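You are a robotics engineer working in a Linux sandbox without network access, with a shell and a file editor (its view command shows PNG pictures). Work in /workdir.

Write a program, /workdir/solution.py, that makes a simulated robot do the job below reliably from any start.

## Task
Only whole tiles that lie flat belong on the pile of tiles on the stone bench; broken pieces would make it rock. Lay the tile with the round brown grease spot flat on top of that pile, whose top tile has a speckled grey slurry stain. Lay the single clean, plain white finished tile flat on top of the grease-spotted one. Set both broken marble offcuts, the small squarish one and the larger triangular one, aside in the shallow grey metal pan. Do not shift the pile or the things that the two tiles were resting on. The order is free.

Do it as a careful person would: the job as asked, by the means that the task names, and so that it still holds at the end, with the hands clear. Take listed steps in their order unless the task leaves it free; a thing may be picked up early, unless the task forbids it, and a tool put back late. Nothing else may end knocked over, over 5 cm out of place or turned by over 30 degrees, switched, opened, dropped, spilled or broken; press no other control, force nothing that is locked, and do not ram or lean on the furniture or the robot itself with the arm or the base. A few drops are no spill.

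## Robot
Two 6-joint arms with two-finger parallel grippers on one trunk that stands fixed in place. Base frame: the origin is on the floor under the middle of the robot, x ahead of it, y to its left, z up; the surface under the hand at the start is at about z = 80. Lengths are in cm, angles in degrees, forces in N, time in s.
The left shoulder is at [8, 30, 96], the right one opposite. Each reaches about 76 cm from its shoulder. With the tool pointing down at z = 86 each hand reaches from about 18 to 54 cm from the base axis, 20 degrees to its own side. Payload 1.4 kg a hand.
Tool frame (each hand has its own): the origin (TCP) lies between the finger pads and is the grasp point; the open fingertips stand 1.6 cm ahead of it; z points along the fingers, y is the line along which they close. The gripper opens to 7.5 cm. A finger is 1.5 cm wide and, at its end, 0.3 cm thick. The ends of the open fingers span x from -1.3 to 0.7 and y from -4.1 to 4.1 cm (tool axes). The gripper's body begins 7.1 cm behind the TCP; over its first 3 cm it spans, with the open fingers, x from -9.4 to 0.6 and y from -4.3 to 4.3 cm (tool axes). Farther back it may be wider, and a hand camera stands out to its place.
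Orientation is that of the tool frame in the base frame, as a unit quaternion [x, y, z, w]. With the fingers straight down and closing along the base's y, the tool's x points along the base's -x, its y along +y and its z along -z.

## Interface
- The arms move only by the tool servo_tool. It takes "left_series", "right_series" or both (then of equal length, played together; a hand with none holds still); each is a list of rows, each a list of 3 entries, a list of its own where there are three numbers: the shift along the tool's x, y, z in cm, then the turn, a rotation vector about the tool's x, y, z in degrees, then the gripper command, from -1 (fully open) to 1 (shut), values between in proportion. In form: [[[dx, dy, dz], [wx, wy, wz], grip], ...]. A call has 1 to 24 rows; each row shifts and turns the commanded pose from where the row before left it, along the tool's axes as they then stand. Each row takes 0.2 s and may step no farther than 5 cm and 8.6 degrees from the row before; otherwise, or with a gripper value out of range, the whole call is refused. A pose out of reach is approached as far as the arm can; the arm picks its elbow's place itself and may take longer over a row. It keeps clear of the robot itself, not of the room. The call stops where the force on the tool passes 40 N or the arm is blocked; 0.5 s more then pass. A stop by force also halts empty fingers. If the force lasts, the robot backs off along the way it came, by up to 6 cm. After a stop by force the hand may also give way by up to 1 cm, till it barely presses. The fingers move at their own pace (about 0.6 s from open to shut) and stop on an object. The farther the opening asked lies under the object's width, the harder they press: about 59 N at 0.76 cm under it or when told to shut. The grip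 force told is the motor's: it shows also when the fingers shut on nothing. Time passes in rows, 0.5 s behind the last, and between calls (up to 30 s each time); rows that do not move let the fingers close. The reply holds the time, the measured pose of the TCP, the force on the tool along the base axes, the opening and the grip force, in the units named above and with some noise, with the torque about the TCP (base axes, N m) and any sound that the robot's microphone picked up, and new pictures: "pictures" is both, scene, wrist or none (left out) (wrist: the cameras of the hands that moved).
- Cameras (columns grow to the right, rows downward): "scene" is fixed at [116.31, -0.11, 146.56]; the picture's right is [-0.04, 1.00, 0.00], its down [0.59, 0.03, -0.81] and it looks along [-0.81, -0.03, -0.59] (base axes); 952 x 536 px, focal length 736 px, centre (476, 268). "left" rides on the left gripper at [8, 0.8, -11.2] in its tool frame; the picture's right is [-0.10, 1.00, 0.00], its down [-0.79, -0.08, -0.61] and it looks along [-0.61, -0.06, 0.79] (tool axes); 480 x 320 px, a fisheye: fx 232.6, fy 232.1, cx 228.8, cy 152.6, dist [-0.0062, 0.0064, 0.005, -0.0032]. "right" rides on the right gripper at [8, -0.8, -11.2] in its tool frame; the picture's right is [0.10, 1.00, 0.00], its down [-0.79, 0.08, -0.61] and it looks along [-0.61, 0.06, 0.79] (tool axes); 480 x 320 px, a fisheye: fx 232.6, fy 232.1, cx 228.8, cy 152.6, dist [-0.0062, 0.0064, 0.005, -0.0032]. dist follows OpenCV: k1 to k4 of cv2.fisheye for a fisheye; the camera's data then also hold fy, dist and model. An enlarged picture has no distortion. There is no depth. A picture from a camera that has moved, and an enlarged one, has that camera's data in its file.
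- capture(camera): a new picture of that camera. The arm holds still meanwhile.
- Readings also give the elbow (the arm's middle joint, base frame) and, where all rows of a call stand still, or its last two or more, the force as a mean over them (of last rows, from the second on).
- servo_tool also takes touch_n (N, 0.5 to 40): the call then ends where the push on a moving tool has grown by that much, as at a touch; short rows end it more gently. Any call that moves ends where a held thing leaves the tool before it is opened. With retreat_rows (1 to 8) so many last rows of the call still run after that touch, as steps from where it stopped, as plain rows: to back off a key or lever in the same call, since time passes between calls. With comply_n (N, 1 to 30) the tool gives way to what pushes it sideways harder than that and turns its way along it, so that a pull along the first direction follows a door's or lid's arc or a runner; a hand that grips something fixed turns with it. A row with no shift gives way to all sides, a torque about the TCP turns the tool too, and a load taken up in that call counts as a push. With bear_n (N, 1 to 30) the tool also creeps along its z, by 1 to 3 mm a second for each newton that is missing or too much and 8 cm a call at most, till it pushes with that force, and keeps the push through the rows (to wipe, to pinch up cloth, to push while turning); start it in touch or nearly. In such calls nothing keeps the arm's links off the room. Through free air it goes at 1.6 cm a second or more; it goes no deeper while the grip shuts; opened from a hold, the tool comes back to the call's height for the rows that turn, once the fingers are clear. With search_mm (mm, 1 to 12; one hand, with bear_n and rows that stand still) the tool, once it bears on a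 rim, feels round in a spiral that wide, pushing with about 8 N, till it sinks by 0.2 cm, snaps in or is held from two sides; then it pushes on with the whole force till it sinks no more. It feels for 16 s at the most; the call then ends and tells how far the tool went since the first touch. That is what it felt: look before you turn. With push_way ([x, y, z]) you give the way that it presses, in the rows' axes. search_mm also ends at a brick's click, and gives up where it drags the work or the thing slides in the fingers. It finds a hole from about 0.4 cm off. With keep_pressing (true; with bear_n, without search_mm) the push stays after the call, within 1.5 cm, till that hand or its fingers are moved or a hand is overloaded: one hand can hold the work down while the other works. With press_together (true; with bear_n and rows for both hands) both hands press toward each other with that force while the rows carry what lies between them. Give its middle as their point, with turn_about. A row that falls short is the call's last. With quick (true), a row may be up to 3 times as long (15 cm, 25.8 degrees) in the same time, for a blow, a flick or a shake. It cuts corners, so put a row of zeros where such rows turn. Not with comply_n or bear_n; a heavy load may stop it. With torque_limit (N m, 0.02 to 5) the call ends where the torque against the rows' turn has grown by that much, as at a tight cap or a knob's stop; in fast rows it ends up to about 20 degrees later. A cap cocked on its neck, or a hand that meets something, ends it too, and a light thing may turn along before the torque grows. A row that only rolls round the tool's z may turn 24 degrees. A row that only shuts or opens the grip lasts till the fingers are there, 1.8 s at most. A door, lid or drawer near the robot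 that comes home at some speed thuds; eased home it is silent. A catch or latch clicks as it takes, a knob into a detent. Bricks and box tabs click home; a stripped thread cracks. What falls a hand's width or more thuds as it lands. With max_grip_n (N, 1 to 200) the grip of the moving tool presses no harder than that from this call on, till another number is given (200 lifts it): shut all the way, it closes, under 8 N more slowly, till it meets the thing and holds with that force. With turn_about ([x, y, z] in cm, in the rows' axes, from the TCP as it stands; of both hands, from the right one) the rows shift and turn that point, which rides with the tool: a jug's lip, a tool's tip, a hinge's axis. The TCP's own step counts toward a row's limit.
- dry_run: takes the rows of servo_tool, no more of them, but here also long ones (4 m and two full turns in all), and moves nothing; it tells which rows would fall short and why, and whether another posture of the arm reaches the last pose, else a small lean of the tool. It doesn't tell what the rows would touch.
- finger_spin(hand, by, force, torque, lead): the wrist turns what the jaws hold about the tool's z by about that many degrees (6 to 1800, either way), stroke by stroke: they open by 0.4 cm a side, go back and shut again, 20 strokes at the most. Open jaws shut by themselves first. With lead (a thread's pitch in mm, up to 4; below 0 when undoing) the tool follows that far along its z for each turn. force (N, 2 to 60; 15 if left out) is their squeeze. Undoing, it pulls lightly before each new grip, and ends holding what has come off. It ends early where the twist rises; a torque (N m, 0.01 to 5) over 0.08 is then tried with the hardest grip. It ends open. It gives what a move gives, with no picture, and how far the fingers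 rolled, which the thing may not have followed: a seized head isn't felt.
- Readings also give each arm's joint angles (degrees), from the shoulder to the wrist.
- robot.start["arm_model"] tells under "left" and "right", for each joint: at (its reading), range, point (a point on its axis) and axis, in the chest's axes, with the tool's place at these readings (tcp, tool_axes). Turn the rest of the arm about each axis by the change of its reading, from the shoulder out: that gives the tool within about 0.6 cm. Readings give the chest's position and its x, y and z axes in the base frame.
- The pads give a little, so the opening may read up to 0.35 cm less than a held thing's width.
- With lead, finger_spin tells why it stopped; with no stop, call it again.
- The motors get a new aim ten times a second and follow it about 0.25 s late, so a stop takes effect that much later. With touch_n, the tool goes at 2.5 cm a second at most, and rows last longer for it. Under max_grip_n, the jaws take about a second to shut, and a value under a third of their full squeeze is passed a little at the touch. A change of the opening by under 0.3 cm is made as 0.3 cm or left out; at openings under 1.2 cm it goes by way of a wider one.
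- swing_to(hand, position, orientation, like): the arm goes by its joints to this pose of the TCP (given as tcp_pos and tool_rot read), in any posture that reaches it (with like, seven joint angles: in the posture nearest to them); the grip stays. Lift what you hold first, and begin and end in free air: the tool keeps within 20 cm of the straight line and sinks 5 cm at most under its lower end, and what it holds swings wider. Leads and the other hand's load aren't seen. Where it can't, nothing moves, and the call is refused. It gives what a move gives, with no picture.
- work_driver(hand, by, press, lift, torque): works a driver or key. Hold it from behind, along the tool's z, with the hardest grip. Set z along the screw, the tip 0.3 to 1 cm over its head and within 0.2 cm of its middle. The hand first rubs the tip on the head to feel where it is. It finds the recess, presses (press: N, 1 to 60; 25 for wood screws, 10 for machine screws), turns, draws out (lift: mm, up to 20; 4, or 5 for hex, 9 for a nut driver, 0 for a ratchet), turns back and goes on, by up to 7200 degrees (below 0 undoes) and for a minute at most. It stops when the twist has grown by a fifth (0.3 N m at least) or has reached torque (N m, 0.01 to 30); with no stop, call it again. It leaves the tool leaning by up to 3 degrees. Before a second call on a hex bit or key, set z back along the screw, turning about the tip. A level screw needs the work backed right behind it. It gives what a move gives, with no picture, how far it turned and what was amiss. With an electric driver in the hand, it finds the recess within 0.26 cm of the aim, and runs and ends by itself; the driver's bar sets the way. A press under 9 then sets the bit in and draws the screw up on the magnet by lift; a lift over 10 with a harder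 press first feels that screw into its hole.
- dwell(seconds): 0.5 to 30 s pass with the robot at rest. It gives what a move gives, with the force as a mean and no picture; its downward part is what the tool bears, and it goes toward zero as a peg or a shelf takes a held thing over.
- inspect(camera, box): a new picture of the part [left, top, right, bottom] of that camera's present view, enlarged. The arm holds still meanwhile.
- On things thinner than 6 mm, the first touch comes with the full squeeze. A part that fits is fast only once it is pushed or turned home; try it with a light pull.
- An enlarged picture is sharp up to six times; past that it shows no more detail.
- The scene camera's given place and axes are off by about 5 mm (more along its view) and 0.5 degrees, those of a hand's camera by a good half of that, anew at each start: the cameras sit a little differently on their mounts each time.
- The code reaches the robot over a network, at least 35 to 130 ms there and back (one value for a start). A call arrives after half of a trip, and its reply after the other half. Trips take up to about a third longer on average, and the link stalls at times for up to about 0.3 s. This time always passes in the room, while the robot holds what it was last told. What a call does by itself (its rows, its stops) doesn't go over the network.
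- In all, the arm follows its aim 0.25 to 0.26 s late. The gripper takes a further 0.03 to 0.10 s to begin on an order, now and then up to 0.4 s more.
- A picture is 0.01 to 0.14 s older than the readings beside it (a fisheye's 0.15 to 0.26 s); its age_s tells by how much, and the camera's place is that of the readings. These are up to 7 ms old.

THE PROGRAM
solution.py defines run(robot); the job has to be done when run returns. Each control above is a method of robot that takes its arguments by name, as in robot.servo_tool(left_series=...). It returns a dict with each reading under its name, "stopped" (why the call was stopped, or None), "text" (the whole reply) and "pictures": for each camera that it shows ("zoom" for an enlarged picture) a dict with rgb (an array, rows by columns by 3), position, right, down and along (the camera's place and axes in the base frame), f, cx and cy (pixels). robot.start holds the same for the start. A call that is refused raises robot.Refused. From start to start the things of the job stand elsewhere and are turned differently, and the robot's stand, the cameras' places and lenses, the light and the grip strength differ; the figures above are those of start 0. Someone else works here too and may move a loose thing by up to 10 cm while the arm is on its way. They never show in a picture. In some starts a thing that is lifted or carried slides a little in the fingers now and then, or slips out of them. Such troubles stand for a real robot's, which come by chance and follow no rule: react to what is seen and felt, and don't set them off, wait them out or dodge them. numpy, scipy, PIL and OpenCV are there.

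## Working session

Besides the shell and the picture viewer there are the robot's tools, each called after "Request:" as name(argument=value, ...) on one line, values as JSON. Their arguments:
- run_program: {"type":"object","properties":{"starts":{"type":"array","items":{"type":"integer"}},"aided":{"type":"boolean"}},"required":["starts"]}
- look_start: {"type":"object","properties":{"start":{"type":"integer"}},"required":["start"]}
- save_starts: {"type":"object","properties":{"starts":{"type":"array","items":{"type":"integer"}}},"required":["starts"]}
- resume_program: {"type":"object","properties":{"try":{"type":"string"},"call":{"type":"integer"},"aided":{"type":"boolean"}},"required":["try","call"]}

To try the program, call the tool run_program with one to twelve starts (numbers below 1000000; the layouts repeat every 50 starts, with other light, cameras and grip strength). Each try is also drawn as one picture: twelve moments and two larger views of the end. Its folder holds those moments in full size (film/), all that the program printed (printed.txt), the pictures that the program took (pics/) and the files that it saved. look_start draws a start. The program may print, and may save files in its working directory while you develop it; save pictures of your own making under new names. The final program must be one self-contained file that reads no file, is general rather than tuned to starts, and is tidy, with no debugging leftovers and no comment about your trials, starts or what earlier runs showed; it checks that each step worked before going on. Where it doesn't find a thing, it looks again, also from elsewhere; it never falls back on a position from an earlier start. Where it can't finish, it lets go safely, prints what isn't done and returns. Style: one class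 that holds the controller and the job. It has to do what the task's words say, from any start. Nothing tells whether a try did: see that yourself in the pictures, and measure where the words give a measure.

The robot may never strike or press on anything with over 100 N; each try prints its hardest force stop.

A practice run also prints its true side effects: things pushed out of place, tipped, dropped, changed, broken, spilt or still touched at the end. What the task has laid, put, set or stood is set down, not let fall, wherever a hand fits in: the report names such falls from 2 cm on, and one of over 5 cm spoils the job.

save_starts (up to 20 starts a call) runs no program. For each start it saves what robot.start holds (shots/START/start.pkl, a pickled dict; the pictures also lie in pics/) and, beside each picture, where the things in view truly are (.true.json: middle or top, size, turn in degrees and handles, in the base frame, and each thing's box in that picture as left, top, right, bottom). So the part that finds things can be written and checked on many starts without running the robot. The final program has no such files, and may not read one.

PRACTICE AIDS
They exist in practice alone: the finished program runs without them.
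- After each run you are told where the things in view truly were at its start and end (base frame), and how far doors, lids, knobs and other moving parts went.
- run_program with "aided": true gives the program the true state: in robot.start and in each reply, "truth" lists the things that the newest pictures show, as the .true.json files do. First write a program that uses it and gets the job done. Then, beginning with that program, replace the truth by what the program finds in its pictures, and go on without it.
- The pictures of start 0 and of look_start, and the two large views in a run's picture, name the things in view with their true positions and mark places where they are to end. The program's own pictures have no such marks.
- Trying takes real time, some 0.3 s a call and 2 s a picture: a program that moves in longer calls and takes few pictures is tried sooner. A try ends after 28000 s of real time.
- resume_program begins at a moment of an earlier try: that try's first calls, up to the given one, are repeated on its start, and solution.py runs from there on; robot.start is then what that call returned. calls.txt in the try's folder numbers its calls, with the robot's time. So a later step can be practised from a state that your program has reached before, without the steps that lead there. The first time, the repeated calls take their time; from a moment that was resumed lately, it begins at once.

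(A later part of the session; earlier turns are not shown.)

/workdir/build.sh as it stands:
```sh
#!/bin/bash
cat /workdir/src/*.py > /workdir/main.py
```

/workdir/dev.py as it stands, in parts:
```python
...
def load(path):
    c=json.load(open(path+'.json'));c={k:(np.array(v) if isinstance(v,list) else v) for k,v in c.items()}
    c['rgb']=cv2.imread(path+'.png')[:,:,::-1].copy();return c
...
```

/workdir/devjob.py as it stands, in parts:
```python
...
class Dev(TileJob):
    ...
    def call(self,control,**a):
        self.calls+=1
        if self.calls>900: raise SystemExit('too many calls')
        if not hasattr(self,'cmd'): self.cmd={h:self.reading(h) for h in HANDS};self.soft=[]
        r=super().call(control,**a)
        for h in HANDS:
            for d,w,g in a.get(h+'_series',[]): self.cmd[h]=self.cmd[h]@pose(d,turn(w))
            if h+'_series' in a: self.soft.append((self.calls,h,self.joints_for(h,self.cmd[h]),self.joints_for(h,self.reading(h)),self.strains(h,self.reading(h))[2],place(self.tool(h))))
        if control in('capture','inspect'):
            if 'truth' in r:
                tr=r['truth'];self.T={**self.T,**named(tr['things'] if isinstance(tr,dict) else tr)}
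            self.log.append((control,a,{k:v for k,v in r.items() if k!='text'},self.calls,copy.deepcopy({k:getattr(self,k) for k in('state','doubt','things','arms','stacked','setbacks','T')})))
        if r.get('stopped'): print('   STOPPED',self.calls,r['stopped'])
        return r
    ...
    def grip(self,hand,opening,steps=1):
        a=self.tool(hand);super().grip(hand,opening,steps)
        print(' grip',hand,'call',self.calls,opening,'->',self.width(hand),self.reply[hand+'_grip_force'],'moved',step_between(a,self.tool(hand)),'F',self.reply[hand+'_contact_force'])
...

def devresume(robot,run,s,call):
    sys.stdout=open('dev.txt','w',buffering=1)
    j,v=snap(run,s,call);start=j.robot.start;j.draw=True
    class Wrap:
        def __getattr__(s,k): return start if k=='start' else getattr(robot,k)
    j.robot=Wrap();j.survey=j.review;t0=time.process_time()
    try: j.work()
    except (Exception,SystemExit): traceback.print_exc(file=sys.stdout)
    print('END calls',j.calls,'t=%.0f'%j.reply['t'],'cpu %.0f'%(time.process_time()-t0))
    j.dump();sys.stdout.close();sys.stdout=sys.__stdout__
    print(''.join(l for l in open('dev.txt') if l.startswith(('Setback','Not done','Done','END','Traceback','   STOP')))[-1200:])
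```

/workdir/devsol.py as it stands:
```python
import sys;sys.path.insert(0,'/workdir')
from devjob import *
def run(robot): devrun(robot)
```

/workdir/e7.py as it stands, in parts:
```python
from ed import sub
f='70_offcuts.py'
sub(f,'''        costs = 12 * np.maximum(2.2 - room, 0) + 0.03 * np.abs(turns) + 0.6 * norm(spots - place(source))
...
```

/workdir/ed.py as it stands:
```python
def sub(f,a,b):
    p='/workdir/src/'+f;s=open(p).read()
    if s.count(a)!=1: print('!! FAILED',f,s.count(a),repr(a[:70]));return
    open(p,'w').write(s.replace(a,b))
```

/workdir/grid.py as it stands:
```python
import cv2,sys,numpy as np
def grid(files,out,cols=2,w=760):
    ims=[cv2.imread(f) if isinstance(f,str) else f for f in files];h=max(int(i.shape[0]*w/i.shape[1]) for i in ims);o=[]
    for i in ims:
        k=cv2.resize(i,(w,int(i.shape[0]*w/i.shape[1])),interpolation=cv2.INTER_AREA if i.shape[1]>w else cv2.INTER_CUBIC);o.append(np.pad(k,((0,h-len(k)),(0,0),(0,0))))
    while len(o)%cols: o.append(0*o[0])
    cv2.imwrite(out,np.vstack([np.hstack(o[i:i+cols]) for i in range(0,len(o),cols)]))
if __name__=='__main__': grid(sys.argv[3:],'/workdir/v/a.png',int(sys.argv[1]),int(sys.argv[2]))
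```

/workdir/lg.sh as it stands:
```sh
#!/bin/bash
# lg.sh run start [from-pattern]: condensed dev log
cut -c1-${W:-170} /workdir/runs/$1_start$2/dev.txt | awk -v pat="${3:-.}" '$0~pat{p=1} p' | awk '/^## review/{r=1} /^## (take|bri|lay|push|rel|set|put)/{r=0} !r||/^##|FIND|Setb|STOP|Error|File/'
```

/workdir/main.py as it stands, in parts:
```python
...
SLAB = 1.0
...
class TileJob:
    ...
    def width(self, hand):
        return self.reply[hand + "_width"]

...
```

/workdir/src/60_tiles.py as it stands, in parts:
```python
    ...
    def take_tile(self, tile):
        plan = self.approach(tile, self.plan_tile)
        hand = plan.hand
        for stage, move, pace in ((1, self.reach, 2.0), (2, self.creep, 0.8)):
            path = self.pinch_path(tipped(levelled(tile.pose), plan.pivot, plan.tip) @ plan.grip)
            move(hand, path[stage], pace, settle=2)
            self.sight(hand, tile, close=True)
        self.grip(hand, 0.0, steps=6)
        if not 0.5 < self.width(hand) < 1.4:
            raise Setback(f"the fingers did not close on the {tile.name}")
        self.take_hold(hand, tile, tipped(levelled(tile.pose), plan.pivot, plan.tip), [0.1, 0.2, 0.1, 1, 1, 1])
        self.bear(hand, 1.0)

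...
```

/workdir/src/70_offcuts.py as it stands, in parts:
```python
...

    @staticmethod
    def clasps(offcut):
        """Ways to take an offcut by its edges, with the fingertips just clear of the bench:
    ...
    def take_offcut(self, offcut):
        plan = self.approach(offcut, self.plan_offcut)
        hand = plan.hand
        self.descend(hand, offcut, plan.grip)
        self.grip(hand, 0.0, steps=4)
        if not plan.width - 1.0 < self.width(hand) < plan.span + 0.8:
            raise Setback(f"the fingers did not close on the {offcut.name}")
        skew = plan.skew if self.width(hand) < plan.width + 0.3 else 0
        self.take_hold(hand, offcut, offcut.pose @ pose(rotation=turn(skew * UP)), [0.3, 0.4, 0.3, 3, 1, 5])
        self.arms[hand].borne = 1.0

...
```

```bash
cd /workdir; cat > e8.py <<'E'
from ed import sub
sub('50_move.py','''    @staticmethod
    def between(start''','''    def shut(self, hand, width):
        """Close the fingers gently to a thing's width, and then squeeze with a single order;
        a small last step might be left out, and the grip would stay weak."""
        self.grip(hand, width, steps=max(1, int((self.width(hand) - width) / 0.6)))
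        self.grip(hand, 0.0)

    @staticmethod
    def between(start''')
sub('60_tiles.py','self.grip(hand, 0.0, steps=6)','self.shut(hand, SLAB + 0.1)')
sub('70_offcuts.py','self.grip(hand, 0.0, steps=4)','self.shut(hand, plan.width)')
E
python e8.py; ./build.sh; python - <<'E'
import pickle
st,log=pickle.load(open('/workdir/runs/019_start61/log.pkl','rb'));print([(e[0],e[3]) for e in log if 155<e[3]<172])
E
cat > solution.py <<'E'
import sys;sys.path.insert(0,'/workdir')
from devjob import *
def run(robot): devresume(robot,19,61,170)
E
sed -i 's/j.robot=Wrap();j.survey=j.review/j.robot=Wrap();j.survey=j.review if review else (lambda:0)/; s/def devresume(robot,run,s,call):/def devresume(robot,run,s,call,review=False):/' devjob.py; sed -i 's/if self.calls>900/if self.calls>700/' devjob.py
```

```text
[('capture', 157), ('capture', 159), ('inspect', 167), ('capture', 170)]
```

Request:
resume_program(try="019_start61", call=170, aided=true)

```text
start 61: the program ran to its end; ended at 417 s after 161 calls; force stops 0; side effects: none; picture: runs/020_start61/film.png
truly, at the start (base frame, cm): grease-spotted tile middle [58.5, -15.2, 87.5], turned 90.0 degrees; slurry-stained tile middle [59.0, 5.0, 90.5], turned 90.0 degrees; finished tile middle [56.4, 27.5, 93.0], turned 90.0 degrees; marble offcut middle [37.0, 6.3, 80.5], turned 37.0 degrees; settling pan middle [41.6, -6.9, 81.1], turned 0.0 degrees; marble offcut middle [42.5, -30.6, 80.5], turned -23.0 degrees; drying rack middle [59.0, -20.0, 83.5], turned 90.0 degrees; spare polishing wheel middle [56.5, 27.9, 86.2], turned 90.0 degrees; batch card middle [68.0, -53.0, 80.1], turned -90.0 degrees; raw tile middle [59.0, 5.0, 88.5], turned 90.0 degrees; raw tile middle [59.0, 5.0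, 89.5], turned 90.0 degrees; raw tile middle [59.0, 5.0, 87.5], turned 90.0 degrees; raw tile middle [59.0, 5.0, 84.5], turned 90.0 degrees; raw tile middle [59.0, 5.0, 83.5], turned 90.0 degrees; raw tile middle [59.0, 5.0, 82.5], turned 90.0 degrees; raw tile middle [59.0, 5.0, 81.5], turned 90.0 degrees
truly, at the end (base frame, cm): grease-spotted tile middle [58.9, 5.3, 91.4], turned 91.0 degrees; slurry-stained tile middle [59.2, 5.0, 90.4], turned 90.0 degrees; finished tile middle [58.4, 5.3, 92.4], turned 91.0 degrees; marble offcut middle [39.0, -3.7, 80.9], turned 27.0 degrees; settling pan middle [41.6, -6.9, 81.1], turned 0.0 degrees; marble offcut middle [42.9, -8.0, 80.9], turned -36.0 degrees; spare polishing wheel middle [56.5, 27.9, 86.3], turned 90.0 degrees; drying rack middle [59.0, -20.0, 83.5], turned 90.0 degrees
truly, parts that move: green belt button slides from 0 (shut) to 5 (open) mm: -0 at the start, -0 to -0 on the way, -0 at the end; bench scale tare button slides from 0 (shut) to 2 (open) mm: -0 at the start, -0 to -0 on the way, -0 at the end
Done.
END calls 331 t=417 cpu 29
```

```bash
cd /workdir; W=170 ./lg.sh 020 61 | grep -v "^ obs.*\(rack\|wheel\|tria\|smal\)" | head -40; grep -A4 -B12 "Setback" runs/019_start{7,10,12,25,39,64,56}/dev.txt | grep -v "obs.*\(rack\|wheel\|pile\|marb\)" | cut -d/ -f2- | sed 's/019_start//; s/.dev.txt//' | cut -c1-150 > /tmp/sb.txt; wc /tmp/sb.txt
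```

```text
## bring 170 t=239 ['finished tile']
## take_tile 170 t=239 ['finished tile']
 reach right call 172 [ 45.61  23.77 100.81] miss [ 0.06 -0.06 -0.06  0.01 -0.14 -0.18] F [-1.2, 1.1, -0.7] w 3.15
 obs 173 r d0.1 grea 1.00 [ 0.2  -0.26 -0.32]/-0.4 | fini 0.67 [ 0.12 -0.12 -0.18]/-0.0
 reach right call 176 [45.62 23.78 92.83] miss [-0.01  0.17  0.27  0.45 -0.16  0.11] F [0.6, -0.8, -0.5] w 3.15
 obs 177 r d0.0 grea 0.88 [ 0.19 -0.25 -0.32]/-0.4 | fini 0.56 [ 0.13 -0.12 -0.16]/-0.0
 reach right call 178 [47.08 23.84 93.02] miss [ 0.03 -0.13 -0.25 -0.36  0.2  -0.15] F [-3.9, -7.1, 2.6] w 3.15
 reach right call 179 [48.6  23.81 92.93] miss [-0.14  0.05 -0.12  0.03  0.02 -0.01] F [-6.5, -11.0, 5.0] w 3.15
 reach right call 182 [50.13 23.78 92.84] miss [ 0.1  -0.04 -0.06 -0.1  -0.12 -0.05] F [-1.0, -2.3, 0.0] w 3.15
 obs 183 r d0.1 grea 0.95 [ 0.18 -0.24 -0.33]/-0.3 | fini 0.92 [ 0.13 -0.12 -0.16]/-0.0
 grip right call 186 1.1 -> 1.06 0.0 moved [ 0.02 -0.02  0.15  0.35 -0.23 -0.11] F [-0.5, -0.9, 0.1]
 grip right call 187 0.0 -> 0.99 58.2 moved [-0.03  0.01  0.01  0.    0.    0.  ] F [-1.9, -1.3, 0.5]
 bear right call 188 1.0 moved [ 0.39  0.25  1.14  0.84 -0.19 -0.49] F [1.1, 5.4, -4.3] 58.3
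## lay_tile 188 t=269 ['finished tile']
 reach right call 190 [50.65 24.   97.66] miss [ 0.05  0.02  1.18  1.83 -0.81  0.12] F [1.6, 0.3, -5.7] w 2.44
 grip right call 191 0.0 -> 0.99 58.0 moved [-0.   -0.03  0.31  0.35 -0.23 -0.12] F [1.9, 2.9, -6.0]
 obs 192 s  fini 0.49 [-1.92  0.86 -0.  ]/11.5 tilt 3.3/3
 obs 193 s  fini 0.45 [-1.92  0.86 -0.  ]/11.5 tilt 3.3/3
 obs 194 r d0.0 grea 0.48 [ 0.18 -0.24 -0.33]/-0.3
 obs 194 r d0.0 fini 0.88 [-0.66 -0.21  0.  ]/2.6 tilt 3.5/3
 reach right call 196 [49.16  1.3  99.13] miss [-0.09 -0.07 -0.15 -0.2   0.18 -0.05] F [1.0, -0.6, -4.8] w 0.99
 obs 197 s  fini 0.70 [-0.17 -0.11 -0.38]/-0.3 tilt 0.6/1
 obs 198 r d0.2 grea 0.74 [ 0.17 -0.22 -0.34]/-0.4
 obs 198 r d0.0 fini 0.81 [-0.11 -0.25 -0.16]/-0.3 tilt 0.6/1
 reach right call 201 [49.19  0.92 94.35] miss [ 0.04 -0.09 -0.01  0.01 -0.14 -0.04] F [-3.5, -1.7, -0.9] w 0.99
 obs 202 s  fini 0.71 [ 0.43 -0.65  0.05]/-0.7 tilt 3.4/3
 obs 203 r d0.0 grea 0.21 [ 0.18 -0.23 -0.33]/-0.4
 obs 203 r d0.0 fini 0.44 [ 0.44 -0.6   0.03]/-0.7 tilt 3.5/3
 reach right call 207 [49.14  0.99 92.38] miss [ 0.02  0.05  0.42  0.66 -0.72 -0.04] F [3.6, 2.2, -6.2] w 0.99
## release_tile 207 t=286 ['finished tile', np.float64(92.67075514069909), np.float64(0.0)]
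 bear right call 208 0.0 moved [-0.53 -0.48 -0.09  0.07  0.26  0.18] F [4.0, 4.8, -5.1] 57.9
 grip right call 209 1.6 -> 1.59 0.1 moved [-0.14 -0.07 -0.61 -1.14  0.91 -0.15] F [2.4, 1.3, -2.0]
 reach right call 210 [49.16  1.04 92.8 ] miss [-0.12 -0.05 -0.39 -0.8   0.86 -0.07] F [-3.8, -1.8, 2.1] w 1.59
 grip right call 211 2.258486469314468 -> 2.28 0.0 moved [ 0.05 -0.09 -0.06 -0.28 -0.09 -0.06] F [-2.7, -1.3, 2.5]
 reach right call 212 [49.16  1.04 92.8 ] miss [-0.09  0.04 -0.45 -0.56  0.67  0.4 ] F [-1.0, -1.1, 0.9] w 2.28
 grip right call 213 3.187975707547833 -> 3.17 0.0 moved [-0.02  0.04 -0.03  0.    0.    0.  ] F [-1.6, -1.5, 2.7]
 reach right call 214 [49.16  1.04 92.8 ] miss [ 0.02 -0.11 -0.19 -0.09  0.18 -0.32] F [-0.4, -0.8, -4.1] w 3.17
 grip right call 215 4.5 -> 4.49 0.0 moved [ 0.08 -0.03  0.07  0.19 -0.15  0.06] F [-0.9, 0.8, -1.9]
 reach right call 216 [49.16  1.04 92.8 ] miss [-0.04  0.02 -0.1  -0.14  0.12 -0.16] F [-0.2, -0.5, -1.8] w 4.49
 reach right call 217 [47.67  0.73 92.73] miss [ 0.11 -0.08  0.1  -0.13 -0.31  0.09] F [2.6, 1.1, -3.3] w 4.49
  217  3077 15844 /tmp/sb.txt
```

```bash
cd /workdir; for s in 7 39 10; do echo "=== $s"; grep -v "obs.*\(rack\|wheel\|pile\|marb\|grea\|fini\)" runs/019_start$s/dev.txt | grep -v "^ reach.* 44. \|^ reach.*-44. " | grep -B5 "Setback" | cut -c1-140; grep FIND.*offcut runs/019_start$s/dev.txt; done
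```

```text
=== 7
## take_offcut 34 t=29 ['triangular offcut']
 reach right call 36 [ 38.57 -36.13  91.25] miss [-0.12 -0.02 -0.14 -0.01  0.19  0.03] F [3.9, -0.4, 0.0] w 7.49
 obs 37 r d0.1 tria 0.79 [-0.1 -1.   0. ]/-0.3
 reach right call 39 [ 38.27 -36.16  85.75] miss [ 0.03 -0.09 -0.05 -0.09 -0.08  0.19] F [-1.3, 0.7, 0.8] w 7.49
 obs 40 r d0.0 tria 0.00 [-3.   7.9  0. ]/-4.3
Setback: the triangular offcut is not where it was
FIND triangular offcut 32 9 True [ 0.2 -1.   0. ]/-2.0
FIND small offcut 32 9 True [-0.3  0.2  0. ]/-2.0
FIND triangular offcut 68 9 True [-0.1 -0.9  0. ]/0.0
=== 39
## take_offcut 34 t=28 ['triangular offcut']
 reach right call 36 [ 40.42 -33.2   91.25] miss [ 0.08 -0.05 -0.07  0.16 -0.13 -0.56] F [-0.9, 0.5, -2.5] w 7.49
 obs 37 r d0.1 tria 1.00 [-1.39 -0.25  0.03]/-0.3
 reach right call 39 [ 40.88 -33.69  85.86] miss [-0.22  0.03 -0.15 -0.19  0.34  0.27] F [-5.0, -0.4, -1.5] w 7.49
 obs 40 r d0.0 tria 0.00 [-6.27 -8.85  0.03]/3.7
Setback: the triangular offcut is not where it was
--
 obs 254 r d0.1 tria 0.57 [-1.29 -0.24 -0.19]/-0.9
 reach right call 257 [ 45.68 -24.73  83.6 ] miss [-0.03 -0.03  0.08  0.07 -0.17 -0.22] F [-2.0, -0.3, -2.4] w 6.47
 obs 258 r d0.0 tria 0.35 [-1.29 -0.25 -0.19]/-0.9
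 reach right call 261 [ 45.69 -24.75  81.6 ] miss [-0.06  0.03 -0.01 -0.09  0.23  0.19] F [-1.2, -0.1, 0.9] w 6.47
 obs 262 r d0.0 tria 0.26 [-1.29 -0.26 -0.19]/-0.9
Setback: the triangular offcut is not where it was
--
 obs 298 r d0.0 tria 0.54 [-1.26 -0.37 -0.23]/-0.6
 reach right call 299 [ 45.7  -24.87  83.56] miss [-0.07 -0.    0.07 -0.07  0.09  0.2 ] F [-0.2, 1.2, 1.4] w 6.47
 obs 300 r d0.0 tria 0.33 [-1.26 -0.37 -0.23]/-0.6
 reach right call 302 [ 45.7  -24.87  81.56] miss [-0.01  0.02 -0.09  0.04 -0.01  0.02] F [0.4, -0.7, 1.3] w 6.47
 obs 303 r d0.0 tria 0.28 [-1.26 -0.37 -0.23]/-0.6
Setback: the triangular offcut is not where it was
FIND triangular offcut 32 9 True [-1.1 -0.4  0. ]/2.0
FIND small offcut 32 9 True [-0.7  0.   0. ]/-1.0
FIND triangular offcut 68 9 True [-1.6 -0.2  0. ]/-0.0
=== 10
 obs 44 r d0.0 tria 0.50 [-0.72 -1.02 -0.15]/-0.6
 reach right call 46 [ 48.95 -29.6   81.64] miss [-0.02  0.06  0.06  0.1  -0.1   0.1 ] F [-0.2, 0.1, 2.0] w 7.49
 obs 47 r d0.0 tria 0.38 [-0.71 -1.01 -0.15]/-0.6
 reach right call 49 [ 48.96 -29.58  81.64] miss [-0.02  0.03 -0.04 -0.03  0.11 -0.01] F [0.1, 0.7, -2.6] w 7.49
 grip right call 53 0.0 -> 0.0 43.3 moved [ 0.32  0.07  0.69 -0.05 -1.12  0.12] F [1.2, 0.0, 0.0]
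Setback: the fingers did not close on the triangular offcut
FIND triangular offcut 32 9 True [-0.7 -1.1  0. ]/-1.0
FIND small offcut 32 9 True [-0.1  1.   0. ]/1.0
FIND triangular offcut 80 8 True [-0.9 -1.   0. ]/-4.0
FIND triangular offcut 287 1 True [-0.5 -0.9  0. ]/-1.0
```

```bash
cd /workdir; for s in 12 64 56; do echo "=== $s"; grep -v "obs.*\(rack\|wheel\|pile\|marb\|grea\|fini\)" runs/019_start$s/dev.txt | grep -B5 "Setback: \(the [fs]\|no way to r\)" | cut -c1-140; grep FIND.*offcut runs/019_start$s/dev.txt; done; echo == 25;  grep -v "obs.*\(rack\|wheel\|marb\|tria\|smal\)" runs/019_start25/dev.txt | grep -B6 "Setback" | cut -c1-160
```

```text
=== 12
 reach left call 93 [41.31  5.16 81.58] miss [ 0.01  0.06 -0.07  0.06  0.01  0.05] F [-0.7, 0.4, -3.2] w 4.5
 obs 94 l d0.0 tria 0.03 [-0.32 -0.6  -0.12]/-0.7
 obs 94 l d0.1 smal 0.60 [ 0.1  -0.14 -0.1 ]/-0.5
 reach left call 96 [41.32  5.16 81.57] miss [ 0.12  0.07  0.07  0.09 -0.19 -0.01] F [-2.6, 0.9, -1.0] w 4.5
 grip left call 100 0.0 -> 0.0 40.0 moved [ 0.16 -0.03  0.14 -0.09 -0.07  0.11] F [-1.4, 0.2, 0.6]
Setback: the fingers did not close on the small offcut
--
 reach right call 245 [44.8   4.96 92.43] miss [ 0.14  0.15 -0.11  0.57 -0.38 -0.05] F [-1.6, -0.6, 0.5] w 7.49
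 reach right call 246 [39.5   4.97 92.4 ] miss [ 0.74 -0.14 -0.12  0.17 -1.08 -0.61] F [4.8, 6.2, 0.8] w 7.49
 reach right call 247 [39.5   4.97 97.4 ] miss [ 0.08 -0.21 -0.41 -0.7   0.27 -0.21] F [3.5, 3.5, 0.4] w 7.49
## bring 248 t=336 ['small offcut']
## rake_offcut 248 t=336 ['small offcut']
Setback: no way to rake the small offcut into the open
FIND triangular offcut 32 9 True [-0.4  0.1  0. ]/2.0
FIND small offcut 32 9 True [ 0.1 -0.1  0. ]/2.0
FIND small offcut 125 8 True [ 0.1 -0.1  0. ]/3.0
FIND small offcut 306 1 True [-0.  -0.2  0. ]/-1.0
=== 64
 obs 228 l d0.0 tria 0.98 [ 0.66  0.29 -0.11]/0.0
 obs 228 l d0.0 smal 1.00 [-0.12  0.27 -0.09]/0.8
 reach left call 230 [50.27 15.98 85.58] miss [ 0.08 -0.07  0.04 -0.12 -0.12  0.23] F [-6.1, 2.0, 0.8] w 6.08
 obs 231 l d0.1 tria 0.98 [ 0.66  0.3  -0.11]/0.0
 obs 231 l d0.0 smal 0.03 [-6.32  0.47 -0.09]/1.8
Setback: the small offcut is not where it was
FIND triangular offcut 32 9 True [0.3 1.  0. ]/1.0
FIND small offcut 32 9 True [0.2 0.2 0. ]/0.0
FIND small offcut 259 9 True [-0.   0.4  0. ]/1.0
FIND small offcut 291 1 True [-0.1 -0.2  0. ]/-4.0
=== 56
 obs 88 l d0.0 tria 0.28 [-0.51 -0.06 -0.16]/-0.2
 obs 88 l d0.3 smal 1.00 [ 0.53  0.09 -0.18]/0.1
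 reach left call 90 [45.4   1.53 85.53] miss [ 0.08  0.1  -0.06 -0.16 -0.29 -0.02] F [-3.7, 0.6, 1.7] w 5.5
 obs 91 l d0.0 tria 0.38 [-0.51 -0.07 -0.16]/-0.2
 obs 91 l d0.0 smal 0.00 [ 7.43 -2.01 -0.18]/4.1
Setback: the small offcut is not where it was
FIND triangular offcut 32 9 True [-0.9 -0.4  0. ]/-2.0
FIND small offcut 32 9 True [ 0.5 -0.5  0. ]/1.0
FIND small offcut 119 9 True [0.4 0.  0. ]/-1.0
FIND small offcut 335 8 True [ 0.4 -0.1  0. ]/-1.0
== 25
## bring 115 t=147 ['grease-spotted tile']
## take_tile 115 t=147 ['grease-spotted tile']
 reach left call 117 [ 30.  44. 102.] miss [-0.04 -0.13 -0.03 -0.4   0.1   0.02] F [-4.2, -2.3, -4.3] w 4.87
 reach right call 119 [ 52.92 -10.61  95.39] miss [-0.02 -0.06 -0.21 -0.09  0.3  -0.12] F [-1.4, -1.3, -0.4] w 3.19
 obs 120 r d0.2 grea 0.54 [ 0.32  0.19 -0.11]/-0.1 | fini 0.00 [ 0.22  0.29 -0.1 ]/0.0 | pile 0.80 [ 0.28  0.15 -0.2 ]/0.0
 obs 120 r d0.0 grea 0.69 [ 0.28  0.19 -0.13]/-0.1
Setback: the grease-spotted tile is not where it was
--
FIND pan 148 9 True [0.55 0.5  0.  ]/1.0
## bring 148 t=196 ['grease-spotted tile']
## take_tile 148 t=196 ['grease-spotted tile']
 reach right call 150 [ 52.87 -10.5   95.37] miss [-0.02  0.05 -0.04 -0.09  0.1   0.25] F [1.0, 1.7, 2.1] w 3.19
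 obs 151 r d0.2 grea 0.49 [ 0.28  0.14 -0.13]/0.2 | fini 0.09 [ 0.19  0.23 -0.14]/0.1 | pile 0.59 [ 0.25  0.13 -0.22]/0.1
 obs 151 r d0.0 grea 0.67 [ 0.29  0.14 -0.13]/0.2
Setback: the grease-spotted tile is not where it was
--
 reach left call 244 [53.5   4.6  91.48] miss [-0.4  -0.05 -0.15  0.3   0.7  -0.29] F [-7.0, 1.9, -1.1] w 7.5
 reach left call 246 [54.9   4.6  91.45] miss [ 0.1  -0.06 -0.09 -0.07 -0.13 -0.07] F [4.8, -3.3, 0.9] w 7.48
 reach left call 247 [49.09  4.6  91.49] miss [ 0.6  -0.05  0.2  -0.51 -1.69  0.6 ] F [5.5, -3.8, 0.0] w 7.48
 reach left call 248 [49.09  4.6  96.49] miss [ 0.17  0.18  0.    0.27 -0.35  0.04] F [-4.8, 4.0, -3.9] w 7.48
 obs 249 s  grea 0.99 [ 0.15  0.13 -0.33]/-0.1
## push_tile 249 t=336 ['grease-spotted tile']
Setback: no way to push the grease-spotted tile into line
```

```bash
cd /workdir; cp devsol.py solution.py; R=runs/019_start; python grid.py 3 520 ${R}39/o0254_right.jpg ${R}39/o0262_right.jpg ${R}10/o0047_right.jpg ${R}12/o0094_left.jpg ${R}25/o0120_right.jpg ${R}25/o0151_right.jpg
```

```text
(no output)
```

View /workdir/v/a.png

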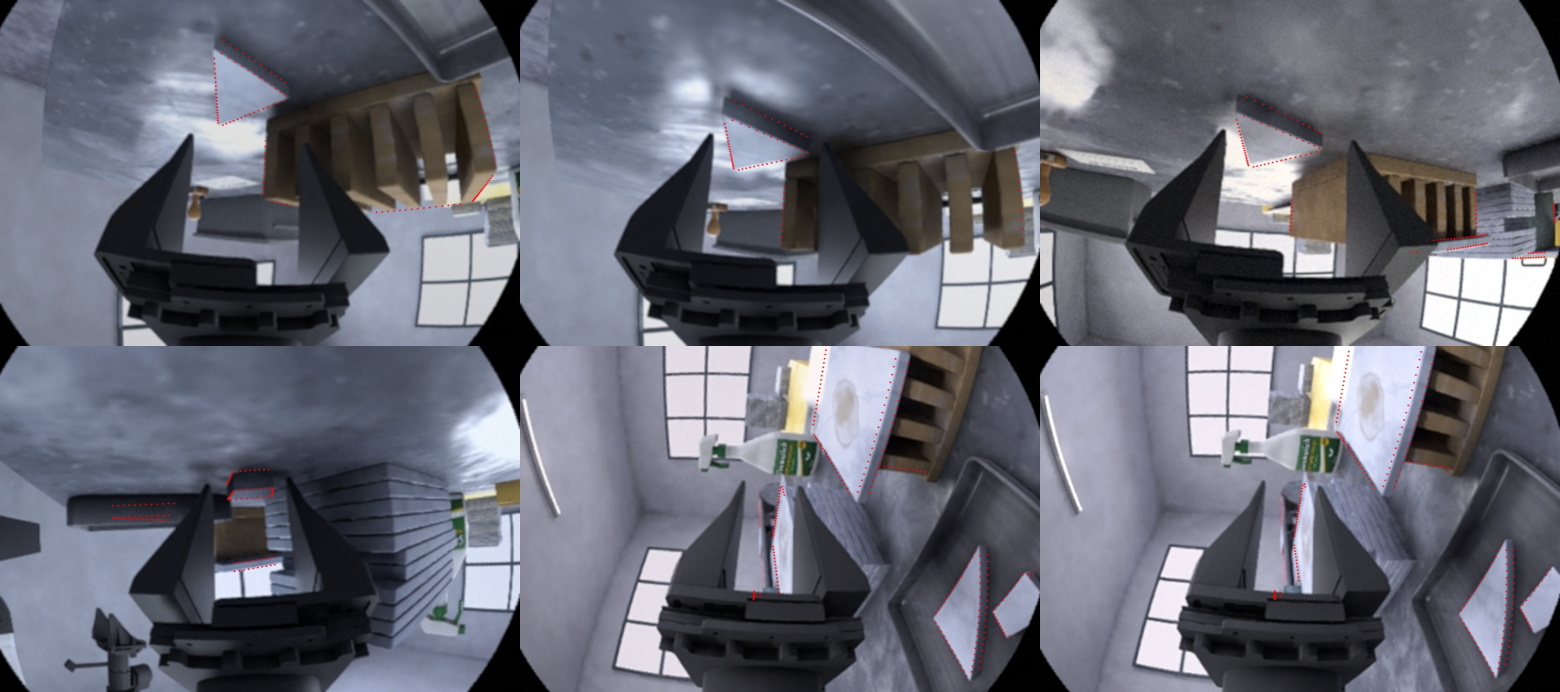

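```bash
cd /workdir; ls; wc -l src/*.py; cat build.sh; cat devsol.py
```

```text
__pycache__
build.sh
ctl.py
dev.py
devjob.py
devsol.py
e1.py
e2.py
e3.py
e4.py
e5.py
e6.py
e7.py
e8.py
ed.py
fallback1.py
grid.py
kin.py
lg.sh
main.py
mont.py
off.py
pics
runs
shots
sm.sh
solution.py
src
src_bak1
src_bak2
src_bak3
start0
summ.py
t1.py
t10.py
t11.py
t12.py
t13.py
t14.py
t15.py
t16.py
t17.py
t18.py
t19.py
t2.py
t20.py
t21.py
t22.py
t23.py
t24.py
t25.py
t26.py
t27.py
t28.py
t29.py
t3.py
t30.py
t31.py
t32.py
t33.py
t34.py
t35.py
t36.py
t37.py
t38.py
t38.txt
t39.py
t4.py
t40.py
t41.py
t5.py
t6.py
t7.py
t8.py
t9.py
v
  242 src/00_head.py
  141 src/10_kin.py
  286 src/20_est.py
  236 src/30_find.py
   73 src/40_space.py
  189 src/50_move.py
  223 src/60_tiles.py
  246 src/70_offcuts.py
   92 src/80_job.py
 1728 total
#!/bin/bash
cat /workdir/src/*.py > /workdir/main.py
import sys;sys.path.insert(0,'/workdir')
from devjob import *
def run(robot): devrun(robot)
```

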